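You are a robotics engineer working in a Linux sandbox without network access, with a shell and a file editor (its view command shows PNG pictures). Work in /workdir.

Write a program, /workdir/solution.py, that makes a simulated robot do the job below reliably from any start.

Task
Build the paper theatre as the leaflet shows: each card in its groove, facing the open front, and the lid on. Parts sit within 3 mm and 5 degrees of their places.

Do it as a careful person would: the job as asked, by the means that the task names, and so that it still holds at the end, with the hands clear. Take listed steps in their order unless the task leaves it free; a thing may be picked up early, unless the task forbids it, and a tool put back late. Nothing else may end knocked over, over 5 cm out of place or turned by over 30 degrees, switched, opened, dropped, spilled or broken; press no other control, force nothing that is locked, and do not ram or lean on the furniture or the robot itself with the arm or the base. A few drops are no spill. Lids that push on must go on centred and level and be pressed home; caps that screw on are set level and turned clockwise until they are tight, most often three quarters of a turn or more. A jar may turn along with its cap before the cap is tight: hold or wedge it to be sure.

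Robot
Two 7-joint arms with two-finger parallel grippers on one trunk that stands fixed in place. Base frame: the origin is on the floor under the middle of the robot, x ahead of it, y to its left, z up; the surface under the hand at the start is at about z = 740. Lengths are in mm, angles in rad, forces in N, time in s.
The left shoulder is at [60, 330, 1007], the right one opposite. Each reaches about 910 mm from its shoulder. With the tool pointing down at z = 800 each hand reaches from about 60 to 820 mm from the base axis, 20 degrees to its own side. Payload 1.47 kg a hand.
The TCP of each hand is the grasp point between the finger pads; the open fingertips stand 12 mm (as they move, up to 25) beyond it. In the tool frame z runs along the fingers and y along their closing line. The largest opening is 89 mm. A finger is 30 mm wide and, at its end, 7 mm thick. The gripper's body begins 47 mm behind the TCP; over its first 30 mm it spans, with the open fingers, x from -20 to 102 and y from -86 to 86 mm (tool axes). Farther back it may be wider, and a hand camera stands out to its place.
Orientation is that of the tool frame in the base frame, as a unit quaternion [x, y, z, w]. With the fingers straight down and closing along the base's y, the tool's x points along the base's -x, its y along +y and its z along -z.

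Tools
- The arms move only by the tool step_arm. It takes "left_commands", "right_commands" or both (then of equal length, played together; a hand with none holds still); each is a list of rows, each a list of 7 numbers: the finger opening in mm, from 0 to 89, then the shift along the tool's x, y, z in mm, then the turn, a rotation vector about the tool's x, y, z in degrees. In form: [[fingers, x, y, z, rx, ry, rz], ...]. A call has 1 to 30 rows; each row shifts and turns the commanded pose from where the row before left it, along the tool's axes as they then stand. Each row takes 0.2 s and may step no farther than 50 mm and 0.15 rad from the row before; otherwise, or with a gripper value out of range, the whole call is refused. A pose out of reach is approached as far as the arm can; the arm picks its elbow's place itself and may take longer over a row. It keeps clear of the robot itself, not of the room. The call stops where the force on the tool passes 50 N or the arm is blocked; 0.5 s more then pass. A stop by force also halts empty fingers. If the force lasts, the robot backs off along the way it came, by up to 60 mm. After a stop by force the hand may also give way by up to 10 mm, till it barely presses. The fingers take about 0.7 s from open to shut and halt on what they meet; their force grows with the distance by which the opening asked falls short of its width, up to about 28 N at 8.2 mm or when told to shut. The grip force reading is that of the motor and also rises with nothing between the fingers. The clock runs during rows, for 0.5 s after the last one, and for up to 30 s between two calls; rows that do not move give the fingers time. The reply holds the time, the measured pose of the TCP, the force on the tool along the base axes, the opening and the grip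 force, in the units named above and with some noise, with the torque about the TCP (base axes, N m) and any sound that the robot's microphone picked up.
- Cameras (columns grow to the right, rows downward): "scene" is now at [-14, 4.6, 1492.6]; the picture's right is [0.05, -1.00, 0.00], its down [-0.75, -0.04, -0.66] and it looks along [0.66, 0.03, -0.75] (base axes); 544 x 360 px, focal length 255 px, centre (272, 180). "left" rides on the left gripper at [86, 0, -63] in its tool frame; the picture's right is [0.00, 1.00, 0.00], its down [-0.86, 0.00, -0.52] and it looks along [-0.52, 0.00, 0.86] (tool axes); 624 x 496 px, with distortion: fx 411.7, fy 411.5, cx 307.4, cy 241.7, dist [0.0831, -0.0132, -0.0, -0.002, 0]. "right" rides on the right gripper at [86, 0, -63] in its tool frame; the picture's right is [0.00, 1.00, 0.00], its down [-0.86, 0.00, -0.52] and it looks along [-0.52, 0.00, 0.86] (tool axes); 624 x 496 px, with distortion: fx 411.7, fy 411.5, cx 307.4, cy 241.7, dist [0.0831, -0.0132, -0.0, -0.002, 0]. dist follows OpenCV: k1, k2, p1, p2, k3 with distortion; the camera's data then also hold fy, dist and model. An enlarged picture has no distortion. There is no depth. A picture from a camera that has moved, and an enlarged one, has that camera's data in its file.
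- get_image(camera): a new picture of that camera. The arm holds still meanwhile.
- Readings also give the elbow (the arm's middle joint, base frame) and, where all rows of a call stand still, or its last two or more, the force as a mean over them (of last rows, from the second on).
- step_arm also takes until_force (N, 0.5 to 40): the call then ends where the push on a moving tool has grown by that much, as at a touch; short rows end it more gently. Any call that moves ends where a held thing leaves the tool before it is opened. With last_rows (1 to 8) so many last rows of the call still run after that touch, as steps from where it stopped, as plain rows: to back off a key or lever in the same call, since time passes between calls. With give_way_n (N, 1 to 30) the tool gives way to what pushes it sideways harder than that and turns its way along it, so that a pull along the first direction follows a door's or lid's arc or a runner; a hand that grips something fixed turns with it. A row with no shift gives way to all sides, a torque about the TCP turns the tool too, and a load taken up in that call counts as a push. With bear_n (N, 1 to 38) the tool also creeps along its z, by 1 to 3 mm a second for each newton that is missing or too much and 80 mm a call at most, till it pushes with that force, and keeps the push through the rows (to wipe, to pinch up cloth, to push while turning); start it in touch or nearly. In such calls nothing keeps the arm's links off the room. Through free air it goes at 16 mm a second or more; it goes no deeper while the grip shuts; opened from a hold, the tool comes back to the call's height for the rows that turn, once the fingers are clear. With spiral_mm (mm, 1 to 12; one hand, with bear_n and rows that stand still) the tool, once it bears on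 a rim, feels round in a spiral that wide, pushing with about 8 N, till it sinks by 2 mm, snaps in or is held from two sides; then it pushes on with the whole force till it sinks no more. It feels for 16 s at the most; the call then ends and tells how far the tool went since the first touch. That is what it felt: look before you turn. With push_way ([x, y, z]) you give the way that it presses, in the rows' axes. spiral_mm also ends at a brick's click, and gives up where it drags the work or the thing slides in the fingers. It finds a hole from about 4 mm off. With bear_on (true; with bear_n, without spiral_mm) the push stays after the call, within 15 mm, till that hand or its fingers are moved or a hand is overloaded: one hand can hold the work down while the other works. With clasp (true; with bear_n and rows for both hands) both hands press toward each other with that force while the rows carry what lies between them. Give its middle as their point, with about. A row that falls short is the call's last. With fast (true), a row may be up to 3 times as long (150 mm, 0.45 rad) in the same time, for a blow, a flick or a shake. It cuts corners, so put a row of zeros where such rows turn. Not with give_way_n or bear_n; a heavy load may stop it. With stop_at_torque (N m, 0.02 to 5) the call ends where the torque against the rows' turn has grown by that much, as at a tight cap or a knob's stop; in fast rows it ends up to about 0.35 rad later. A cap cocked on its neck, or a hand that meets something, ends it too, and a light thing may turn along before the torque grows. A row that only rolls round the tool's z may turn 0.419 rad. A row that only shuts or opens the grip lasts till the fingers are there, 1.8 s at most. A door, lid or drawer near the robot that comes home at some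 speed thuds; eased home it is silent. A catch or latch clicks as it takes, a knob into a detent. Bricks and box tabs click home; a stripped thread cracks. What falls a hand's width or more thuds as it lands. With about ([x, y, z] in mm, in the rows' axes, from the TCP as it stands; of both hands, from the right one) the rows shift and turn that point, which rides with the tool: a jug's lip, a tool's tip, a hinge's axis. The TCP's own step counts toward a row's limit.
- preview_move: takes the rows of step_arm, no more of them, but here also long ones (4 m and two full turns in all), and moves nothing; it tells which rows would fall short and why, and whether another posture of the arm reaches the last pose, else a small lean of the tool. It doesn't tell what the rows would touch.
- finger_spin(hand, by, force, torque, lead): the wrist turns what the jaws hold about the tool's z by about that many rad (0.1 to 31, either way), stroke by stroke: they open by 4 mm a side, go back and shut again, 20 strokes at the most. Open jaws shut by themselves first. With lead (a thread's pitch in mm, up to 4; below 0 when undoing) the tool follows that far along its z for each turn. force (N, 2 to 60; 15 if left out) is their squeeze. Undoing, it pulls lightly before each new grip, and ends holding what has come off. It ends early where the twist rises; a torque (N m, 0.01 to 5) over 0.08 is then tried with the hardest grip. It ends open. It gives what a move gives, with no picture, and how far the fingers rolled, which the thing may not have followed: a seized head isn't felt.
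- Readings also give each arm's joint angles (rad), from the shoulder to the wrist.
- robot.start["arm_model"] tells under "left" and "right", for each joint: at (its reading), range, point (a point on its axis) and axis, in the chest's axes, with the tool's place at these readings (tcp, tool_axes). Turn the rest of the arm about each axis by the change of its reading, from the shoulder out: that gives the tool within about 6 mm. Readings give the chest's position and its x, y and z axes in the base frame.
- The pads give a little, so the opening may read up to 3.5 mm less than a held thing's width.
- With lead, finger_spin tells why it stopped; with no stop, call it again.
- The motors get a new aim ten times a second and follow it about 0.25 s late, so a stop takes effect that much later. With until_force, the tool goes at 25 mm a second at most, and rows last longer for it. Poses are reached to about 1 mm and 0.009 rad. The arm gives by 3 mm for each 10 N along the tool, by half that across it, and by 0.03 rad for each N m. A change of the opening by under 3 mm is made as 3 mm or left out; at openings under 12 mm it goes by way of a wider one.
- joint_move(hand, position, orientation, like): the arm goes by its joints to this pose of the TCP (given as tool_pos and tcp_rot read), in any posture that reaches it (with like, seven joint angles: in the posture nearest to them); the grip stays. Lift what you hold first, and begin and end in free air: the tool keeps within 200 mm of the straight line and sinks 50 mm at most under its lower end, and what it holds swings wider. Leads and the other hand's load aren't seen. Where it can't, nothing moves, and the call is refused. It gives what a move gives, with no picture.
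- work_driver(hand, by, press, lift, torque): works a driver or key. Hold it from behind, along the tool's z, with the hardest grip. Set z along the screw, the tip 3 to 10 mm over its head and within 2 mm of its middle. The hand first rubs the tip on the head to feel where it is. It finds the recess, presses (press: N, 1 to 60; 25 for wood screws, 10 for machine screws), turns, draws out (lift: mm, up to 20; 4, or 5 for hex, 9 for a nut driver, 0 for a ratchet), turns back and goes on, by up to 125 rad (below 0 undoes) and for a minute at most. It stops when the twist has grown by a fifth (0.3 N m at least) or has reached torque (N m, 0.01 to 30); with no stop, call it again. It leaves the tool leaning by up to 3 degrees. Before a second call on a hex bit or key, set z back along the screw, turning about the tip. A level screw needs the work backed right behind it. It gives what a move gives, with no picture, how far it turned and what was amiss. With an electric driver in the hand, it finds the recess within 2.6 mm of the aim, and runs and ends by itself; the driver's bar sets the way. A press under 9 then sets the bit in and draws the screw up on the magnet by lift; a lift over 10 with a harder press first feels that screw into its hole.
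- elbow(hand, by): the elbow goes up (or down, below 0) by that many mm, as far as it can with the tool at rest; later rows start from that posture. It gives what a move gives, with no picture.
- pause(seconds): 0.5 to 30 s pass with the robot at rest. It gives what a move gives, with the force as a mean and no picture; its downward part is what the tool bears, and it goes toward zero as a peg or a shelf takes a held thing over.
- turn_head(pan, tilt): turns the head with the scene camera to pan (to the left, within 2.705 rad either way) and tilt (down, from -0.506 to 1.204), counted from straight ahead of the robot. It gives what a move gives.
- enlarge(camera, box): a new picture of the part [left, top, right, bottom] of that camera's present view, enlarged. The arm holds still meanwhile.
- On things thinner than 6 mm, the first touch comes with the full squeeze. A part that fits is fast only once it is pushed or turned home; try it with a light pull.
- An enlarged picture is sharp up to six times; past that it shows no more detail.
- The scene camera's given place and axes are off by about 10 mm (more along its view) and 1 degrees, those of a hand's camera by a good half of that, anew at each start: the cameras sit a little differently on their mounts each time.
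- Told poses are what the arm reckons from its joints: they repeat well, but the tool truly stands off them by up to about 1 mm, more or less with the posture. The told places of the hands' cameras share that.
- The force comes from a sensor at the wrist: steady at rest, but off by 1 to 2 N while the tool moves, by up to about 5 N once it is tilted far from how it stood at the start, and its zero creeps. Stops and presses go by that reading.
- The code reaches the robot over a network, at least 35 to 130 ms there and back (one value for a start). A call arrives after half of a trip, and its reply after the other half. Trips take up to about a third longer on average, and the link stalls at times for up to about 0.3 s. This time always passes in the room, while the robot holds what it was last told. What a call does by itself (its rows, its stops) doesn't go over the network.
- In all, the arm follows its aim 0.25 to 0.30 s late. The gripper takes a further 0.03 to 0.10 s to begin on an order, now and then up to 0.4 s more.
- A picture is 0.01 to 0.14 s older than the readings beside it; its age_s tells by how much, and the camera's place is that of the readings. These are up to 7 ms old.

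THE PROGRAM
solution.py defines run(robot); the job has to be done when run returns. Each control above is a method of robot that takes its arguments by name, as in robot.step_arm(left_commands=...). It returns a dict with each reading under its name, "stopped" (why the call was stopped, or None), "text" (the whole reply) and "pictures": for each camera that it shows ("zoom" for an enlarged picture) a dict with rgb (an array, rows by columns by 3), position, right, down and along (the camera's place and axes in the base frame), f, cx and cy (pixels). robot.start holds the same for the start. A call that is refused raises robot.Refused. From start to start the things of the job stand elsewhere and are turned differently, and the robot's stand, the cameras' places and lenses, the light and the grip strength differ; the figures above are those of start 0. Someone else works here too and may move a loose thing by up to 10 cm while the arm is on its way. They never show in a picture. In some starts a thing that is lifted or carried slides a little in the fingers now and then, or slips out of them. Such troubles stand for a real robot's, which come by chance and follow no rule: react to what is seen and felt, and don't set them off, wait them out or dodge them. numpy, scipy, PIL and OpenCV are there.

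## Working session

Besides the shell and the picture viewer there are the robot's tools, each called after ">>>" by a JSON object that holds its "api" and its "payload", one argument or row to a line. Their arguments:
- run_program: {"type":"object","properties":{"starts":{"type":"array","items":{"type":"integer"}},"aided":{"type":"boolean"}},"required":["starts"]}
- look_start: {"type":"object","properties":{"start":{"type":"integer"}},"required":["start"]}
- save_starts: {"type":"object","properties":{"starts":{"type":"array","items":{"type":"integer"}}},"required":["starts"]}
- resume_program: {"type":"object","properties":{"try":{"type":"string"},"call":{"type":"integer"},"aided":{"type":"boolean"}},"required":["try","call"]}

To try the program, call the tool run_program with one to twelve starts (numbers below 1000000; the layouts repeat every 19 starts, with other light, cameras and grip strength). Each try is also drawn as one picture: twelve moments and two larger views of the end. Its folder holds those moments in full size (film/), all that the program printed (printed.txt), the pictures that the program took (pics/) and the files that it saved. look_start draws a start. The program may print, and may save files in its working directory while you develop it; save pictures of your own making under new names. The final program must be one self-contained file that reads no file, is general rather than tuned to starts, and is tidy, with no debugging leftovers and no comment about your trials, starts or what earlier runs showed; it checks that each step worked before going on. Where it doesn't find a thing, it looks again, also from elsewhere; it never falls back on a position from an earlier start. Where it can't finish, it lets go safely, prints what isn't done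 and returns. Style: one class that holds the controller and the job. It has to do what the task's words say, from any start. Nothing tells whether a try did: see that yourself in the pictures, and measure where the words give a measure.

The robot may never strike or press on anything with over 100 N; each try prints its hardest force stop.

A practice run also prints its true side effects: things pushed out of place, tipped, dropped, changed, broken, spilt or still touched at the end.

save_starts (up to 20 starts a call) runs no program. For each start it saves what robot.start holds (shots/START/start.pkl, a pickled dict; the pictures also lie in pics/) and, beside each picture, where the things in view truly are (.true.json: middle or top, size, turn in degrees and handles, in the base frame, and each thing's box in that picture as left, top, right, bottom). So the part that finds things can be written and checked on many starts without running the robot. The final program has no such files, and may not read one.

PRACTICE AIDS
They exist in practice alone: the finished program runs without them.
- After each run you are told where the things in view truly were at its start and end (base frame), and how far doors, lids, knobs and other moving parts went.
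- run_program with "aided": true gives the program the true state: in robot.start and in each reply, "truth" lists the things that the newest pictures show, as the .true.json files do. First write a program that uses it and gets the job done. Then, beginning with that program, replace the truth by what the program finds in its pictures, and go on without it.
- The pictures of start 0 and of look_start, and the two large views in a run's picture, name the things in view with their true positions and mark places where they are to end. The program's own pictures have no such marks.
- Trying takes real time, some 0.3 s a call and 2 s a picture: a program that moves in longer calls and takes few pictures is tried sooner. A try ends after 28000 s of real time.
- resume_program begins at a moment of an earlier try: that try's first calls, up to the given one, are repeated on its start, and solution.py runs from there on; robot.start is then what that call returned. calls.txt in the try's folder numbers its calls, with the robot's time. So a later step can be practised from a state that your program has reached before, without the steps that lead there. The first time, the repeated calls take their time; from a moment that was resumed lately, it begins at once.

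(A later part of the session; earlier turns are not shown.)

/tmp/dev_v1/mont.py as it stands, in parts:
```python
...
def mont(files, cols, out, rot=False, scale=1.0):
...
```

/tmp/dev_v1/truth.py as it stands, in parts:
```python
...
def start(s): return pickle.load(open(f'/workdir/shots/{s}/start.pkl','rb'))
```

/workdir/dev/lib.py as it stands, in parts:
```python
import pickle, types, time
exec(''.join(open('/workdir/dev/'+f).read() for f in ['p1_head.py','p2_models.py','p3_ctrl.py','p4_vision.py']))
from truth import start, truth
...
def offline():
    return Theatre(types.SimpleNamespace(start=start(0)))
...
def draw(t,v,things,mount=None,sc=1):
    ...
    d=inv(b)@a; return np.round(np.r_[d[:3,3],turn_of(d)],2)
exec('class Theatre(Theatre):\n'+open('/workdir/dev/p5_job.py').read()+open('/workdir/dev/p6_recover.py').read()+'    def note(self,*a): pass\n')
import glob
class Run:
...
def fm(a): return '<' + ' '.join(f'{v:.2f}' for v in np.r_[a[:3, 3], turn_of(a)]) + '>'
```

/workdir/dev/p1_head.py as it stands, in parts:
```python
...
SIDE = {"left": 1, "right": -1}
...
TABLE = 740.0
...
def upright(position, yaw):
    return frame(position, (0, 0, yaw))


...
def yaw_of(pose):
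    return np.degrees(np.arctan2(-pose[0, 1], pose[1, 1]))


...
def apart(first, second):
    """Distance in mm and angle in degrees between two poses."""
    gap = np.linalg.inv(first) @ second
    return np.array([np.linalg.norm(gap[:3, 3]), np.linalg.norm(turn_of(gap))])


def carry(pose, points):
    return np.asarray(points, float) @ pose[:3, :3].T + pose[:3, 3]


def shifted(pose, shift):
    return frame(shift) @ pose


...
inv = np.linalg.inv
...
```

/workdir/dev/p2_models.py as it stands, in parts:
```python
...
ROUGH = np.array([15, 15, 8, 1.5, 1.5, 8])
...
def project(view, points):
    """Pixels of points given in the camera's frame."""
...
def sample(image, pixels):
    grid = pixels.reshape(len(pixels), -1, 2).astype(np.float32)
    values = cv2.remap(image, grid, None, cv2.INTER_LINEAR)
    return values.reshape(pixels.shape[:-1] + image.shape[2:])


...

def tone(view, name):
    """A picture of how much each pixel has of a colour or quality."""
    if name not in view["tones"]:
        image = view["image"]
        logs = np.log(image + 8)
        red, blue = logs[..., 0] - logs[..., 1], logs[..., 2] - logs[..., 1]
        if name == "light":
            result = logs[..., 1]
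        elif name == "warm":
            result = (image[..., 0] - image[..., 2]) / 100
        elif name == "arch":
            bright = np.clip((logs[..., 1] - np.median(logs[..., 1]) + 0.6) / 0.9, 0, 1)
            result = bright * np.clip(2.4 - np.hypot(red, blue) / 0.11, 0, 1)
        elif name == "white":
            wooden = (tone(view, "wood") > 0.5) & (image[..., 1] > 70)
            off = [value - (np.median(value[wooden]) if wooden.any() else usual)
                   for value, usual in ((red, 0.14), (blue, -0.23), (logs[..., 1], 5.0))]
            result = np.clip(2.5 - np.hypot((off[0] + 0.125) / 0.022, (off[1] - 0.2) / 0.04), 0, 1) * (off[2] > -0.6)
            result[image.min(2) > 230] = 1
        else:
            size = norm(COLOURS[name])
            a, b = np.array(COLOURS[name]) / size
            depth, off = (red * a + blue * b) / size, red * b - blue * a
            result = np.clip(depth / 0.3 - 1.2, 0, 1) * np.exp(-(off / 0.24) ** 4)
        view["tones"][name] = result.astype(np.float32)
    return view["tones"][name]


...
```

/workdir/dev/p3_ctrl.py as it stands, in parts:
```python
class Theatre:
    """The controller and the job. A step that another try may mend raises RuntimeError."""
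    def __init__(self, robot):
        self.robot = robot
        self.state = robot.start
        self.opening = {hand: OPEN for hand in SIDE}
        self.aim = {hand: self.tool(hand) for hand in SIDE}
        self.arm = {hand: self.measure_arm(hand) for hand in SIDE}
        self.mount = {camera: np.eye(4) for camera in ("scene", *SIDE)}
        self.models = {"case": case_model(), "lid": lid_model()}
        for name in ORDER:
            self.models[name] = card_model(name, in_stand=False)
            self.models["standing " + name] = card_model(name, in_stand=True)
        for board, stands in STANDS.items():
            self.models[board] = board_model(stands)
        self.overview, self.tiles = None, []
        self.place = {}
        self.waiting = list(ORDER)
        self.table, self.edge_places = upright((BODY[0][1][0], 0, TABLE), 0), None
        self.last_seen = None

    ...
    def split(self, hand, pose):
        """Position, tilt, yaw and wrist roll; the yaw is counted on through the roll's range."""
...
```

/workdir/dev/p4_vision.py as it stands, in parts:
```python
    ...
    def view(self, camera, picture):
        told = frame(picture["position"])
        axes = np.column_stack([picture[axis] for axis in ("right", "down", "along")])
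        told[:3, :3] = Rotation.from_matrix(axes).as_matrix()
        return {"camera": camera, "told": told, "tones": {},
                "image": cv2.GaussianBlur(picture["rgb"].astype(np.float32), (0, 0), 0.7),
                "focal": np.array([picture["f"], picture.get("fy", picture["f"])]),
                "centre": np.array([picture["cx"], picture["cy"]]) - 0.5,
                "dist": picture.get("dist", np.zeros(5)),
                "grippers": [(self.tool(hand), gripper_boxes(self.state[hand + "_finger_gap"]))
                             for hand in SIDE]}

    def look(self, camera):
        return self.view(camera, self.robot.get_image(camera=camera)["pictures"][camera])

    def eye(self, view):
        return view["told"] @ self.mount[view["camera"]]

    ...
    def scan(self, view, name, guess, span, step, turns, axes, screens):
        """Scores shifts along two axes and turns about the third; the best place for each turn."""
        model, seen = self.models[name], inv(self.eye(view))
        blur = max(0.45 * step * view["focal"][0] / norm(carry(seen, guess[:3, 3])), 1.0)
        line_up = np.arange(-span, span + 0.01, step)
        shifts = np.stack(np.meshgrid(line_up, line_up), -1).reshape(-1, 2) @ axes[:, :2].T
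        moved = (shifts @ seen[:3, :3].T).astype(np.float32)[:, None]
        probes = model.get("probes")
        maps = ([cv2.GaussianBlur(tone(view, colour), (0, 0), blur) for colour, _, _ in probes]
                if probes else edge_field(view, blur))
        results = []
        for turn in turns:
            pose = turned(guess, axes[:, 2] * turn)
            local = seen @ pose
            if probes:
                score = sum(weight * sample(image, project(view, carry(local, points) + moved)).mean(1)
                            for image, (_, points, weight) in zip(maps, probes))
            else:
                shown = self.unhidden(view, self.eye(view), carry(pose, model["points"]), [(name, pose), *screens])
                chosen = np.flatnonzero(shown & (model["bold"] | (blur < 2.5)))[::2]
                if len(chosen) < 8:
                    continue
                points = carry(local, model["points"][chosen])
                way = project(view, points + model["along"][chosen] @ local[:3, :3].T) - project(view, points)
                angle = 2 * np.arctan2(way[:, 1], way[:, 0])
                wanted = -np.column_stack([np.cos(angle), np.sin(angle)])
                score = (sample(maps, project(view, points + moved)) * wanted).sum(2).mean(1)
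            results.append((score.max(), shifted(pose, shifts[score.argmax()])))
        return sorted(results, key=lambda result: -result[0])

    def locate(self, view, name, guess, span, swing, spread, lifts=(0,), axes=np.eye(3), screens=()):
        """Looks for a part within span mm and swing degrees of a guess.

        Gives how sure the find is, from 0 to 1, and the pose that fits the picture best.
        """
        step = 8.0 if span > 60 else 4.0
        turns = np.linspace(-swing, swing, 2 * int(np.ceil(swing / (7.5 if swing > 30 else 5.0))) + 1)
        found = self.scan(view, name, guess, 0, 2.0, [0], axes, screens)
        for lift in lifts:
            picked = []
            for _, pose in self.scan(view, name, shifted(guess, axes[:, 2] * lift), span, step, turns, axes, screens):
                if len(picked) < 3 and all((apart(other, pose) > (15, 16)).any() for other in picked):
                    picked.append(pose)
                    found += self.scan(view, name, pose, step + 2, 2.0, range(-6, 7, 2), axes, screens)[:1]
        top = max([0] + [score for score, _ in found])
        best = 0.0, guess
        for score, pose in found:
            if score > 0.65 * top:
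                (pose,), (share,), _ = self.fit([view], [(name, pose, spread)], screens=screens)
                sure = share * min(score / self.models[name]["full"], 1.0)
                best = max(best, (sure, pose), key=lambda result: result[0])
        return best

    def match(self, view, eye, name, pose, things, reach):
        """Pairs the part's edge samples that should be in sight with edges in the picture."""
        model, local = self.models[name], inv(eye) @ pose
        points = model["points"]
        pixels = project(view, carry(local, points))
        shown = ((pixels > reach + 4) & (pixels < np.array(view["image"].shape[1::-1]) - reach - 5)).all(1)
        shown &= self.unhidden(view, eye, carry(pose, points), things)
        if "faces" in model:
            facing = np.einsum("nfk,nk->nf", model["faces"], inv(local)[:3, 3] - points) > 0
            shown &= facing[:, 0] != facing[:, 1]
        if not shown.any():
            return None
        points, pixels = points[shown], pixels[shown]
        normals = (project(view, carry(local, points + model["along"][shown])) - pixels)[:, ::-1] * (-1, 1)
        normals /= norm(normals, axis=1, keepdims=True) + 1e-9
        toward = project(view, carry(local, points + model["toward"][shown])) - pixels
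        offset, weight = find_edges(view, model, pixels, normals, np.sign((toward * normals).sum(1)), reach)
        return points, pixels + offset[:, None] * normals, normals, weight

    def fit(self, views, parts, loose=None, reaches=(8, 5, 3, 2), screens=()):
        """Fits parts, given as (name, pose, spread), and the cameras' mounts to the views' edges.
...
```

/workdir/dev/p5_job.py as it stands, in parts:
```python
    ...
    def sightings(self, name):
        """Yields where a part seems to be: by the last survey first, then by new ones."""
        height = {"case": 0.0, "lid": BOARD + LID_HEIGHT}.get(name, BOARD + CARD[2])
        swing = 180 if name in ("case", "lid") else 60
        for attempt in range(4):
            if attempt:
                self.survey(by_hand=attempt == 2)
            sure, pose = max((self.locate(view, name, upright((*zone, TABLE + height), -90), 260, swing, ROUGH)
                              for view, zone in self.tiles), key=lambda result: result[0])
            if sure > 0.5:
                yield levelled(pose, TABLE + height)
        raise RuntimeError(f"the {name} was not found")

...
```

```bash
cd /workdir/dev; cat truth.py; cat > t18.py <<'E'
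from lib import *
import os
rows=[]
for s in sorted(map(int,os.listdir('/workdir/shots'))):
    st=start(s); t=offline(); t.state=st; out=[]
    for c in ('scene','left','right'):
        v=t.view(c,st['pictures'][c])
        g=np.stack(np.meshgrid(np.arange(310,440,6.),np.arange(-400,600,6.),[740.]),-1).reshape(-1,3)
        loc=carry(inv(v['told']),g); px=project(v,loc); ok=((px>2)&(px<np.array(v['image'].shape[1::-1])-3)).all(1)&(loc[:,2]>0)
        if ok.sum()<30: out+=[np.nan]*3; continue
        L=np.log(sample(v['image'],px[ok])+8); L=L[L[:,1]>=np.percentile(L[:,1],30)]
        out+=[np.median(L[:,0]-L[:,1]),np.median(L[:,2]-L[:,1]),np.exp(np.median(L[:,1]))]
    rows.append([s]+out)
r=np.array(rows); np.set_printoptions(precision=2,suppress=True,linewidth=150)
print(np.nanpercentile(r[:,1:],(0,10,50,90,100),axis=0)); print(r[r[:,0]==145]); print(r[np.argsort(-r[:,2])[:5]]); print(r[np.argsort(r[:,2])[:3]])
E
python3 t18.py
```

```text
import json, pickle, numpy as np
def truth(s):
    th={}
    for c in ['scene','left','right']:
        for t in json.load(open(f'/workdir/shots/{s}/pics/000_{c}.true.json'))['things']:
            n=t['name'].replace(' card','').replace('paper theatre parts ','').replace('theatre ','')
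            if n=='board': n+= 'L' if t['centre'][1]>50 else 'R'
            th[n]=t
    return th
def start(s): return pickle.load(open(f'/workdir/shots/{s}/start.pkl','rb'))
[[  0.08  -0.32 128.98   0.05  -0.28 136.63   0.09  -0.28 144.21]
 [  0.1   -0.3  138.85   0.11  -0.26 151.56   0.1   -0.26 155.93]
 [  0.14  -0.24 149.39   0.13  -0.22 165.87   0.14  -0.22 174.27]
 [  0.17  -0.19 169.01   0.17  -0.17 188.32   0.16  -0.17 195.78]
 [  0.19  -0.18 183.94   0.19  -0.16 208.32   0.18  -0.14 208.31]]
[[145.     0.09  -0.18 141.1    0.11  -0.16 161.95   0.1   -0.15 161.87]]
[[  9.     0.08  -0.18 144.1    0.11  -0.18 174.34   0.13  -0.18 180.53]
 [213.     0.11  -0.18 147.57   0.13  -0.18 183.75   0.12  -0.15 170.49]
 [145.     0.09  -0.18 141.1    0.11  -0.16 161.95   0.1   -0.15 161.87]
 [205.     0.17  -0.19 159.28   0.14  -0.17 192.16   0.15  -0.19 201.02]
 [209.     0.11  -0.19 183.94   0.13  -0.17 157.89   0.12  -0.2  155.56]]
[[202.     0.19  -0.32 130.89   0.17  -0.23 170.91   0.15  -0.25 173.07]
 [201.     0.19  -0.31 141.3    0.17  -0.28 145.03   0.14  -0.26 165.53]
 [ 17.     0.14  -0.31 159.58   0.12  -0.25 189.56   0.15  -0.26 175.68]]
```

```bash
cd /workdir/dev; cat > t19.py <<'E'
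from lib import *
R=Run('036_start145'); t=R.t; ims=[]
for i in (2,10,12):
    v=R(i); g=upright((607,141,740),-87)
    sc=t.scan(v,'case',g,16,2.0,range(-4,5,2),np.eye(3),())[0]
    (p,),(sh,),_=t.fit([v],[('case',sc[1],ROUGH)]); print(i,sc[0],sh,fm(sc[1]),fm(p))
    im=draw(t,v,[('case',p)]); ims.append(cv2.resize(im,(624,460)))
    ims.append(cv2.resize(np.repeat((tone(v,'wood')*255).astype(np.uint8)[...,None],3,2),(624,460)))
mont(ims[::2]+ims[1::2],3,'m.png',scale=0.7)
E
python3 t19.py; grep -h -m3 "scene case" ../runs/0[23]6_*/log.txt | awk '{print $7}' | tr -d '[' | paste - - - | tr '\t\n' ' |'
```

```text
2 0.5089126900819452 0.952 <605.00 145.00 740.00 0.00 0.00 -87.00> <597.32 144.62 748.73 0.27 0.24 -87.36>
10 0.39370675677349376 0.9102040816326531 <611.00 133.00 740.00 0.00 0.00 -87.00> <609.02 133.54 734.23 0.26 -0.05 -86.69>
12 0.5183673616397161 0.9817073170731707 <605.00 145.00 740.00 0.00 0.00 -87.00> <604.22 144.75 738.61 -0.23 -0.17 -87.49>
0.18 0.97 0.26|0.19 0.99 0.22|0.24 0.99 0.28|0.34 0.99 0.25|0.23 0.87 0.15|0.17 0.94 0.19|0.25 0.94 0.19|0.18 0.93 0.14|0.24 0.99 0.71|0.28 0.97 0.96|0.27 1.00 0.36|0.19 0.97 0.27|0.16 1.00 0.22|0.25 0.99 0.32|0.24 1.00 0.10|0.14 0.87 0.14|0.13 0.92 0.25|0.28 0.42 0.17|
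```

View /workdir/dev/m.png

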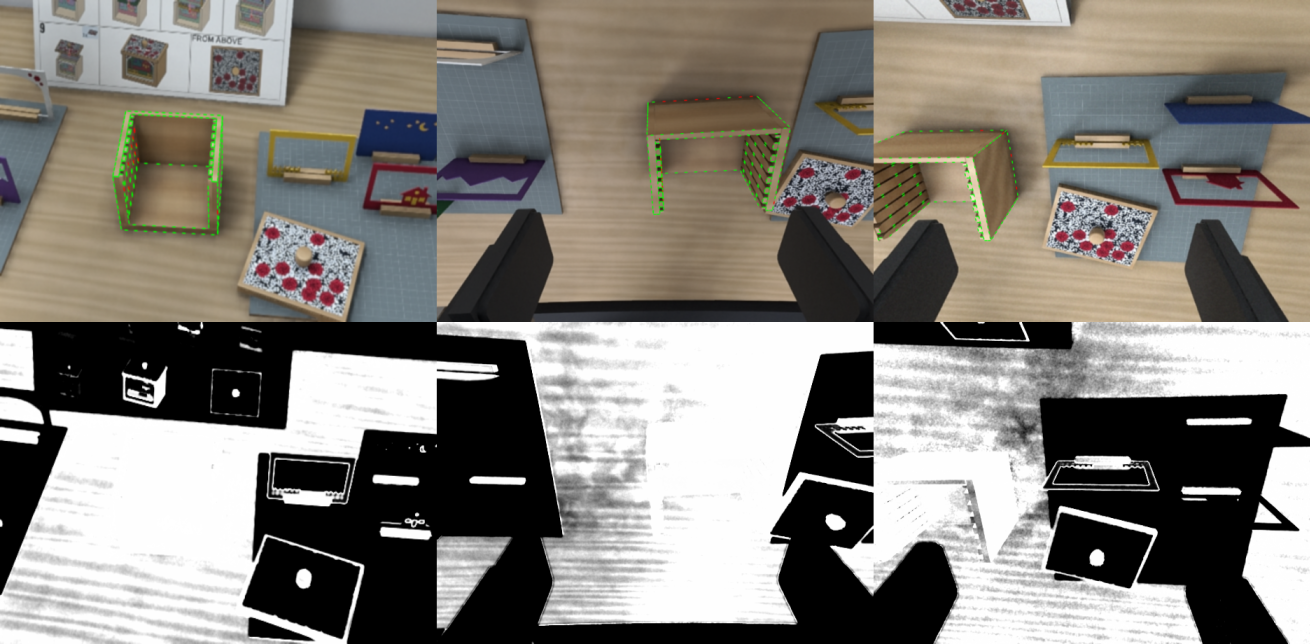

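```bash
cd /workdir/dev; python3 - <<'E'
s=open('p4_vision.py').read()
old=s[s.index("        for score, pose in found:\n"):s.index("    def match(self")]
new='''        for (score, pose), reaches in product(found, ((8, 5, 3, 2), (4, 3, 3, 2))):
            if score > 0.65 * top:
                (pose,), (share,), _ = self.fit([view], [(name, pose, spread)], reaches=reaches, screens=screens)
                sure = share * min(score / self.models[name]["full"], 1.0)
                best = max(best, (sure, pose), key=lambda result: result[0])
        return best

'''
open('p4_vision.py','w').write(s.replace(old,new))
E
cat > t20.py <<'E'
from lib import *
import multiprocessing as mp, os
def job(name):
    R=Run(name); t=R.t; v=R(2); rng=np.random.default_rng(1); out=[]
    f=Theatre.fit
    for k in range(3):
        log=[]
        def fit(self,*a,**kw):
            r=f(self,*a,**kw); log.append((kw['reaches'][0],r[1][0])); return r
        t.fit=types.MethodType(fit,t)
        s,p=t.locate(v,'case',upright((640+rng.uniform(-4,4),80+rng.uniform(-4,4),740),-90+rng.uniform(-4,4)),260,180,ROUGH)
        out.append((max(x for r,x in log if r==8),max(x for r,x in log if r==4),s))
    return name,np.min(out,0)
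if __name__=='__main__':
    names=[os.path.basename(d) for d in sorted(glob.glob('/workdir/runs/0[23][56]_*')+glob.glob('/workdir/runs/014_*')) if os.path.exists(d+'/views.pkl') and not d.endswith('035_start101')]
    with mp.Pool(2) as P: res=P.map(job,names)
    print(' | '.join(f'{n[-3:]} {a:.2f} {b:.2f} {c:.2f}' for n,(a,b,c) in res if min(a,b,c)<0.85), len(res))
E
time python3 t20.py
```

```text
100 0.97 0.77 0.97 | 104 0.48 0.46 0.23 | 105 0.87 0.87 0.81 | 113 0.98 0.81 0.98 | 116 0.84 0.84 0.84 | 124 0.38 0.38 0.12 | 142 0.48 0.48 0.23 | 143 0.50 0.45 0.23 32
real	1m46.971s
user	2m49.089s
sys	0m38.857s
```

```bash
cd /workdir/dev; cat > t21.py <<'E'
from lib import *
import multiprocessing as mp, os
def job(name):
    R=Run(name); t=R.t; v=R(2); rng=np.random.default_rng(1); out=[]
    tr=[l for l in open(R.dir+'/log.txt') if 'view2:scene case' in l][0]; w=tr[tr.index('<')+1:tr.index('>')].split(); good=upright((float(w[0]),float(w[1]),740),float(w[5]))
    for k in range(3):
        g=upright((640+rng.uniform(-4,4),80+rng.uniform(-4,4),740),-90+rng.uniform(-4,4))
        res=t.scan(v,'case',g,260,8.0,np.linspace(-180,180,49),np.eye(3),())
        out.append(' '.join(f'{s:.2f}{"*" if (apart(good,p)<(16,12)).all() else "@%.0f,%.0f,%.0f"%(p[0,3],p[1,3],yaw_of(p))}' for s,p in res[:6])+' | '+str([(i,round(float(s),2)) for i,(s,p) in enumerate(res) if (apart(good,p)<(16,12)).all()]))
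    return name+' '+fm(good)+'\n  '+'\n  '.join(out)
if __name__=='__main__':
    with mp.Pool(2) as P: print('\n'.join(P.map(job,['014_start104','026_start124','036_start142','036_start143'])))
E
python3 t21.py
```

```text
multiprocessing.pool.RemoteTraceback: 
"""
Traceback (most recent call last):
  File "/workdir/dev/t21.py", line 5, in job
    tr=[l for l in open(R.dir+'/log.txt') if 'view2:scene case' in l][0]; w=tr[tr.index('<')+1:tr.index('>')].split(); good=upright((float(w[0]),float(w[1]),740),float(w[5]))
                                                                                                                                           ~^^^
IndexError: list index out of range
"""

The above exception was the direct cause of the following exception:

Traceback (most recent call last):
  File "/workdir/dev/t21.py", line 12, in <module>
    with mp.Pool(2) as P: print('\n'.join(P.map(job,['014_start104','026_start124','036_start142','036_start143'])))
                                          ~~~~~^^^^^^^^^^^^^^^^^^^^^^^^^^^^^^^^^^^^^^^^^^^^^^^^^^^^^^^^^^^^^^^^^^^
IndexError: list index out of range
```

```bash
cd /workdir/dev; sed -i "s/w=tr\[tr.index('<')+1:tr.index('>')\]/w=tr[tr.index('<')+1:tr.rindex('>')]/" t21.py; python3 t21.py
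```

```text
014_start104 <631.04 157.95 740.00 0.00 0.00 16.31>
  0.48* 0.45@628,152,-168 0.42@660,64,5 0.41* 0.39@628,168,177 0.38@660,64,-175 | [(0, 0.48), (3, 0.41), (20, 0.26)]
  0.45@632,154,-166 0.44* 0.41* 0.40@624,162,-173 0.39@624,170,179 0.38@632,138,104 | [(1, 0.44), (2, 0.41), (6, 0.36)]
  0.44* 0.44@631,155,-165 0.42@623,155,-172 0.40* 0.38@623,171,-180 0.37@655,67,0 | [(0, 0.44), (3, 0.4), (8, 0.33)]
026_start124 <705.05 86.39 740.00 0.00 0.00 98.02>
  0.37@596,112,5 0.34@492,216,-175 0.33@628,-40,-3 0.33* 0.31@596,-40,177 0.30@748,256,20 | [(3, 0.33), (6, 0.29)]
  0.34@488,106,7 0.33* 0.33@488,210,-173 0.32@632,-46,179 0.31@632,-46,-1 0.31@744,250,14 | [(1, 0.33), (14, 0.23)]
  0.34* 0.34@743,251,-172 0.32@743,251,15 0.32@631,-45,-180 0.31@487,107,8 0.31@623,-45,0 | [(0, 0.34), (18, 0.22)]
036_start142 <645.69 50.77 740.00 0.00 0.00 2.59>
  0.44@620,136,12 0.43* 0.42@620,136,-168 0.38@660,48,-175 0.37@628,144,20 0.35@628,128,102 | [(1, 0.43)]
  0.42@624,138,-166 0.42@624,138,14 0.40@664,50,7 0.39@576,234,-173 0.36@632,122,104 0.33@624,154,179 | [(6, 0.33)]
  0.41@623,139,15 0.41@631,139,-165 0.39@575,235,-172 0.38@663,51,8 0.36@663,51,0 0.35@631,123,105 | []
036_start143 <681.70 67.41 740.00 0.00 0.00 97.68>
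  0.38@572,96,5 0.35@588,216,-3 0.34@476,200,-175 0.32* 0.31* 0.30@580,-56,177 | [(3, 0.32), (4, 0.31)]
  0.38* 0.37@584,218,-1 0.34@720,234,-173 0.32@608,-62,179 0.32@576,98,7 0.31@720,234,14 | [(0, 0.38), (14, 0.25)]
  0.39* 0.36@583,219,0 0.34@679,67,-172 0.32@607,-61,-7 0.32@719,235,-165 0.31@719,235,15 | [(0, 0.39), (18, 0.23)]
```

```bash
cd /workdir/dev; python3 - <<'E'
def sub(s,a,b):
    assert a in s,a
    return s.replace(a,b,1)
s=open('p4_vision.py').read()
s=sub(s,"""            results.append((score.max(), shifted(pose, shifts[score.argmax()])))
""","""            square = score.reshape(len(line_up), -1)
            peaks = np.flatnonzero(square >= cv2.dilate(square, np.ones((5, 5))))
            results += [(score[i], shifted(pose, shifts[i])) for i in peaks[np.argsort(-score[peaks])[:5]]]
""")
s=sub(s,"the best place for each turn.","gives the peaks, the best first.")
s=sub(s,"step = 8.0 if span > 60 else 4.0","step, tries = (8.0, 30 if name == \"case\" else 4) if span > 60 else (4.0, 3)")
s=sub(s,"len(picked) < 3","len(picked) < tries")
s=sub(s,"""        top = max([0] + [score for score, _ in found])
""","""        found = sorted(found, key=lambda result: -result[0])[:4 + len(lifts)]
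""")
s=sub(s,"if score > 0.65 * top:","if score > 0.65 * found[0][0]:")
open('p4_vision.py','w').write(s)
E
time python3 t20.py
```

```text
100 0.97 0.77 0.97 | 105 0.87 0.87 0.81 | 113 0.98 0.81 0.98 | 116 0.84 0.84 0.84 | 143 0.69 0.70 0.70 32
real	2m17.770s
user	3m49.320s
sys	0m39.682s
```

```bash
cd /workdir/dev; python3 - <<'E'
def sub(s,a,b):
    assert a in s,a
    return s.replace(a,b,1)
s=open('p4_vision.py').read()
s=sub(s,'''        return {"camera": camera, "told": told, "tones": {},''','''        view = {"camera": camera, "told": told, "tones": {},''')
s=sub(s,'''                             for hand in SIDE]}
''','''                             for hand in SIDE]}
        if self.gains[camera] is None:
            self.gains[camera] = white_balance(view)
        if self.gains[camera] is not None:
            view["image"] *= self.gains[camera]
        return view
''')
open('p4_vision.py','w').write(s)
s=open('p3_ctrl.py').read()
s=sub(s,'''        self.models = {"case"''','''        self.gains = dict.fromkeys(self.mount)
        self.models = {"case"''')
open('p3_ctrl.py','w').write(s)
s=open('p2_models.py').read()
s=sub(s,'''def tone(view, name):''','''def white_balance(view):
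    """Gains that give the table's wood its usual colour; None where too little of it shows."""
    table = np.mgrid[300:800:10, -450:650:10, TABLE:TABLE + 1].reshape(3, -1).T
    logs = np.log(sample(view["image"], project(view, carry(inv(view["told"]), table))) + 8)
    casts = logs - logs[:, [1]] - (0.14, 0, -0.23)
    wooden = (np.abs(casts) < 0.14).all(1) & (logs[:, 1] > 4.5)
    return np.exp(-np.median(casts[wooden], 0)) if wooden.sum() > 300 else None


def tone(view, name):''')
open('p2_models.py','w').write(s)
s=open('p5_job.py').read()
s=sub(s,'''            sure, pose = max((self.locate(view, name, upright((*zone, TABLE + height), -90), 260, swing, ROUGH)
                              for view, zone in self.tiles), key=lambda result: result[0])
            if sure > 0.5:''','''            jitter = upright((3 * attempt, 3 * attempt, TABLE + height), 2 * attempt - 90)
            sure, pose = max((self.locate(view, name, shifted(jitter, (*zone, 0)), 260, swing, ROUGH)
                              for view, zone in self.tiles), key=lambda result: result[0])
            if sure > (0.5 if attempt < 2 else 0.35):''')
open('p5_job.py','w').write(s)
E
python3 - <<'E'
import sys; sys.path.insert(0,'/workdir/dev')
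from lib import *
R=Run('036_start145'); t=R.t
for i,z in ((0,None),(2,(640,80)),(10,(680,200)),(12,(680,-50)),(9,(450,200))):
    v=R(i)
    if z: s,p=t.locate(v,'case',upright((*z,740),-90),260,180,ROUGH); print(i,s,fm(p))
print(t.gains)
E
grep -n -E "grip|faces|sight|blocked|short|pick_up" ../runs/036_start142/log.txt | cut -c1-170 | head -24; echo;  grep -E "grip|short|draw_near|pick_up|STOP|refined" ../runs/036_start144/log.txt | cut -c1-200 | sed -n 5,22p
```

```text
2 0.5281934047989713 <597.75 137.61 748.45 0.45 0.59 -87.17>
10 0.9102040816326531 <608.99 133.51 734.20 0.25 -0.05 -86.68>
12 0.6889933444616527 <605.78 143.83 732.39 -0.63 0.35 -86.47>
9 0.18276956036267167 <240.28 433.88 740.60 0.76 -0.19 -178.92>
{'scene': array([1.04445933, 1.        , 0.96023897]), 'left': array([1.02305567, 1.        , 0.94117696]), 'right': array([1.03800562, 1.        , 0.9458803 ])}
9:45.7 #23 grip left 0.00 -> 6.00
10:57.7 #27 grip left 34.00 -> 34.00
33:120.0 #55 grip right 0.00 -> 1.60
49:154.4 #75 short -1.39
50:157.4 #77 grip right 0.00 -> 6.00
52:163.9 #80 pick_up -> True
55:172.4 #84 faces sky [[0.64 [0 0 0]] [-0.78 [0 180 0]] [0.00 [180 0 0]] [0.00 [0 0 180]]]
56:172.4 #84 read_faces -> <-0.06 0.18 51.39 -0.56 179.79 0.51>
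59:179.4 #87 sight sky [0.84 0.71] <1.30 41.55 181.53 0.29 3.97 -0.60> <1.11 0.46 49.58 -0.70 179.84 -0.04> <449.93 30.28 739.98 0.09 0.04 -90.25>
62:181.8 #90 sight sky [0.85 0.72] <2.25 41.98 156.62 0.21 3.95 -0.10> <0.53 0.40 49.94 -0.70 179.89 -0.02> <450.28 29.95 739.85 0.20 0.04 -90.26>
64:188.2 #93 blocked sky <4.16 42.47 148.14 -0.03 4.20 -0.10>
67:191.5 #97 sight sky [0.86 0.69] <1.19 41.99 178.98 -0.01 4.07 0.32> <0.97 0.42 49.91 -0.61 179.88 -0.23> <450.31 29.50 739.79 0.12 0.05 -90.63>
70:193.7 #100 sight sky [0.82 0.72] <1.95 42.26 157.31 -0.08 4.06 -0.22> <0.70 0.25 49.94 -0.64 179.87 0.02> <450.39 29.32 739.97 0.17 0.00 -90.60>
72:200.3 #103 blocked sky <4.14 42.21 147.55 0.08 4.55 -0.22>
75:203.8 #107 sight sky [0.86 0.71] <1.56 41.58 179.14 0.18 3.83 0.07> <0.58 0.36 49.57 -0.71 179.96 -0.05> <450.59 28.88 739.92 0.12 0.05 -90.93>
78:205.9 #110 sight sky [0.84 0.72] <1.74 42.20 156.59 0.12 3.85 0.03> <0.94 0.53 49.58 -0.76 179.97 0.01> <450.70 28.85 740.07 0.13 0.02 -90.92>
80:212.6 #113 blocked sky <5.22 41.74 147.73 -0.13 4.25 -0.05>
83:215.9 #117 sight sky [0.87 0.69] <0.28 41.22 178.81 -0.15 4.19 0.71> <0.73 0.47 49.72 0.62 -179.84 0.08> <450.99 27.84 739.93 0.12 0.04 -91.59>
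86:218.2 #120 sight sky [0.85 0.69] <1.72 41.66 156.28 -0.16 4.25 0.20> <0.80 0.23 50.26 0.60 -179.79 -0.11> <450.74 27.62 739.68 0.16 -0.01 -91.56>
88:225.0 #123 blocked sky <4.62 42.19 147.08 -0.00 4.26 -0.20>
91:228.4 #127 sight sky [0.87 0.72] <1.13 40.97 179.26 0.10 4.38 0.32> <1.07 0.49 49.96 0.61 -179.47 0.04> <451.42 27.22 739.82 0.16 0.04 -92.09>
94:230.7 #130 sight sky [0.86 0.68] <2.16 41.69 156.98 0.08 3.88 -0.11> <1.30 0.34 49.92 0.69 -179.39 -0.08> <451.27 27.19 739.99 0.20 0.01 -92.11>
96:237.4 #133 blocked sky <5.05 41.89 147.32 0.07 4.36 -0.20>
99:253.0 #139 faces sky [[0.60 [0 0 0]] [-0.70 [0 180 0]] [0.00 [180 0 0]] [0.00 [0 0 180]]]

151.0 #76 draw_near -> <513.10 34.08 784.45 122.97 125.11 7.21>
155.9 #78 short -0.94
158.6 #80 grip left 0.00 -> 8.30
   STOP #81 step_arm: stopped in row 4 (left hand): the held thing left the tool; the commanded p F [-1.4, 0.2, -1.5] [-0.3, -0.2, 0.1] T [-0.1, 0.2, 0.07] [0.03, -0.04, 0.0] gap 7.7 0.0
   STOP #83 step_arm: stopped in row 3 (left hand): the force on the tool changed by as much as w F [1.1, 0.8, 0.9] [0.0, 0.2, 0.3] T [0.0, 0.26, -0.01] [-0.02, 0.0, 0.02] gap 7.1 0.0
164.3 #85 grip left 25.10 -> 24.80
166.1 #86 pick_up -> False
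258.6 #124 refined [0.44 0.99 0.62 0.66] [<1.20 -3.07 0.13 -0.02 0.06 0.56> <0.02 0.15 0.16 -0.06 0.01 -0.05> <-0.23 -2.39 0.06 0.04 -0.05 0.55> <1.55 -0.44 -0.22 -0.03 0.01 -0.02>]
276.6 #130 draw_near -> <522.40 34.88 784.65 122.99 123.78 7.57>
281.4 #132 short -0.95
284.1 #134 grip right 0.00 -> 1.50
293.1 #136 pick_up -> True
319.7 #146 grip left 0.00 -> 1.50
321.3 #147 grip right 30.00 -> 29.90
342.2 #159 grip left 20.00 -> 20.10
358.4 #166 grip left 0.00 -> 1.50
382.1 #183 refined [0.94 0.99 0.65 0.78] [<0.20 -0.23 -0.35 -0.00 -0.02 0.12> <-0.06 0.12 -0.07 -0.02 0.03 0.18> <1.29 1.43 -0.02 -0.02 -0.00 -0.50> <-0.80 0.45 -0.04 -0.02 0.01 0.05>]
```

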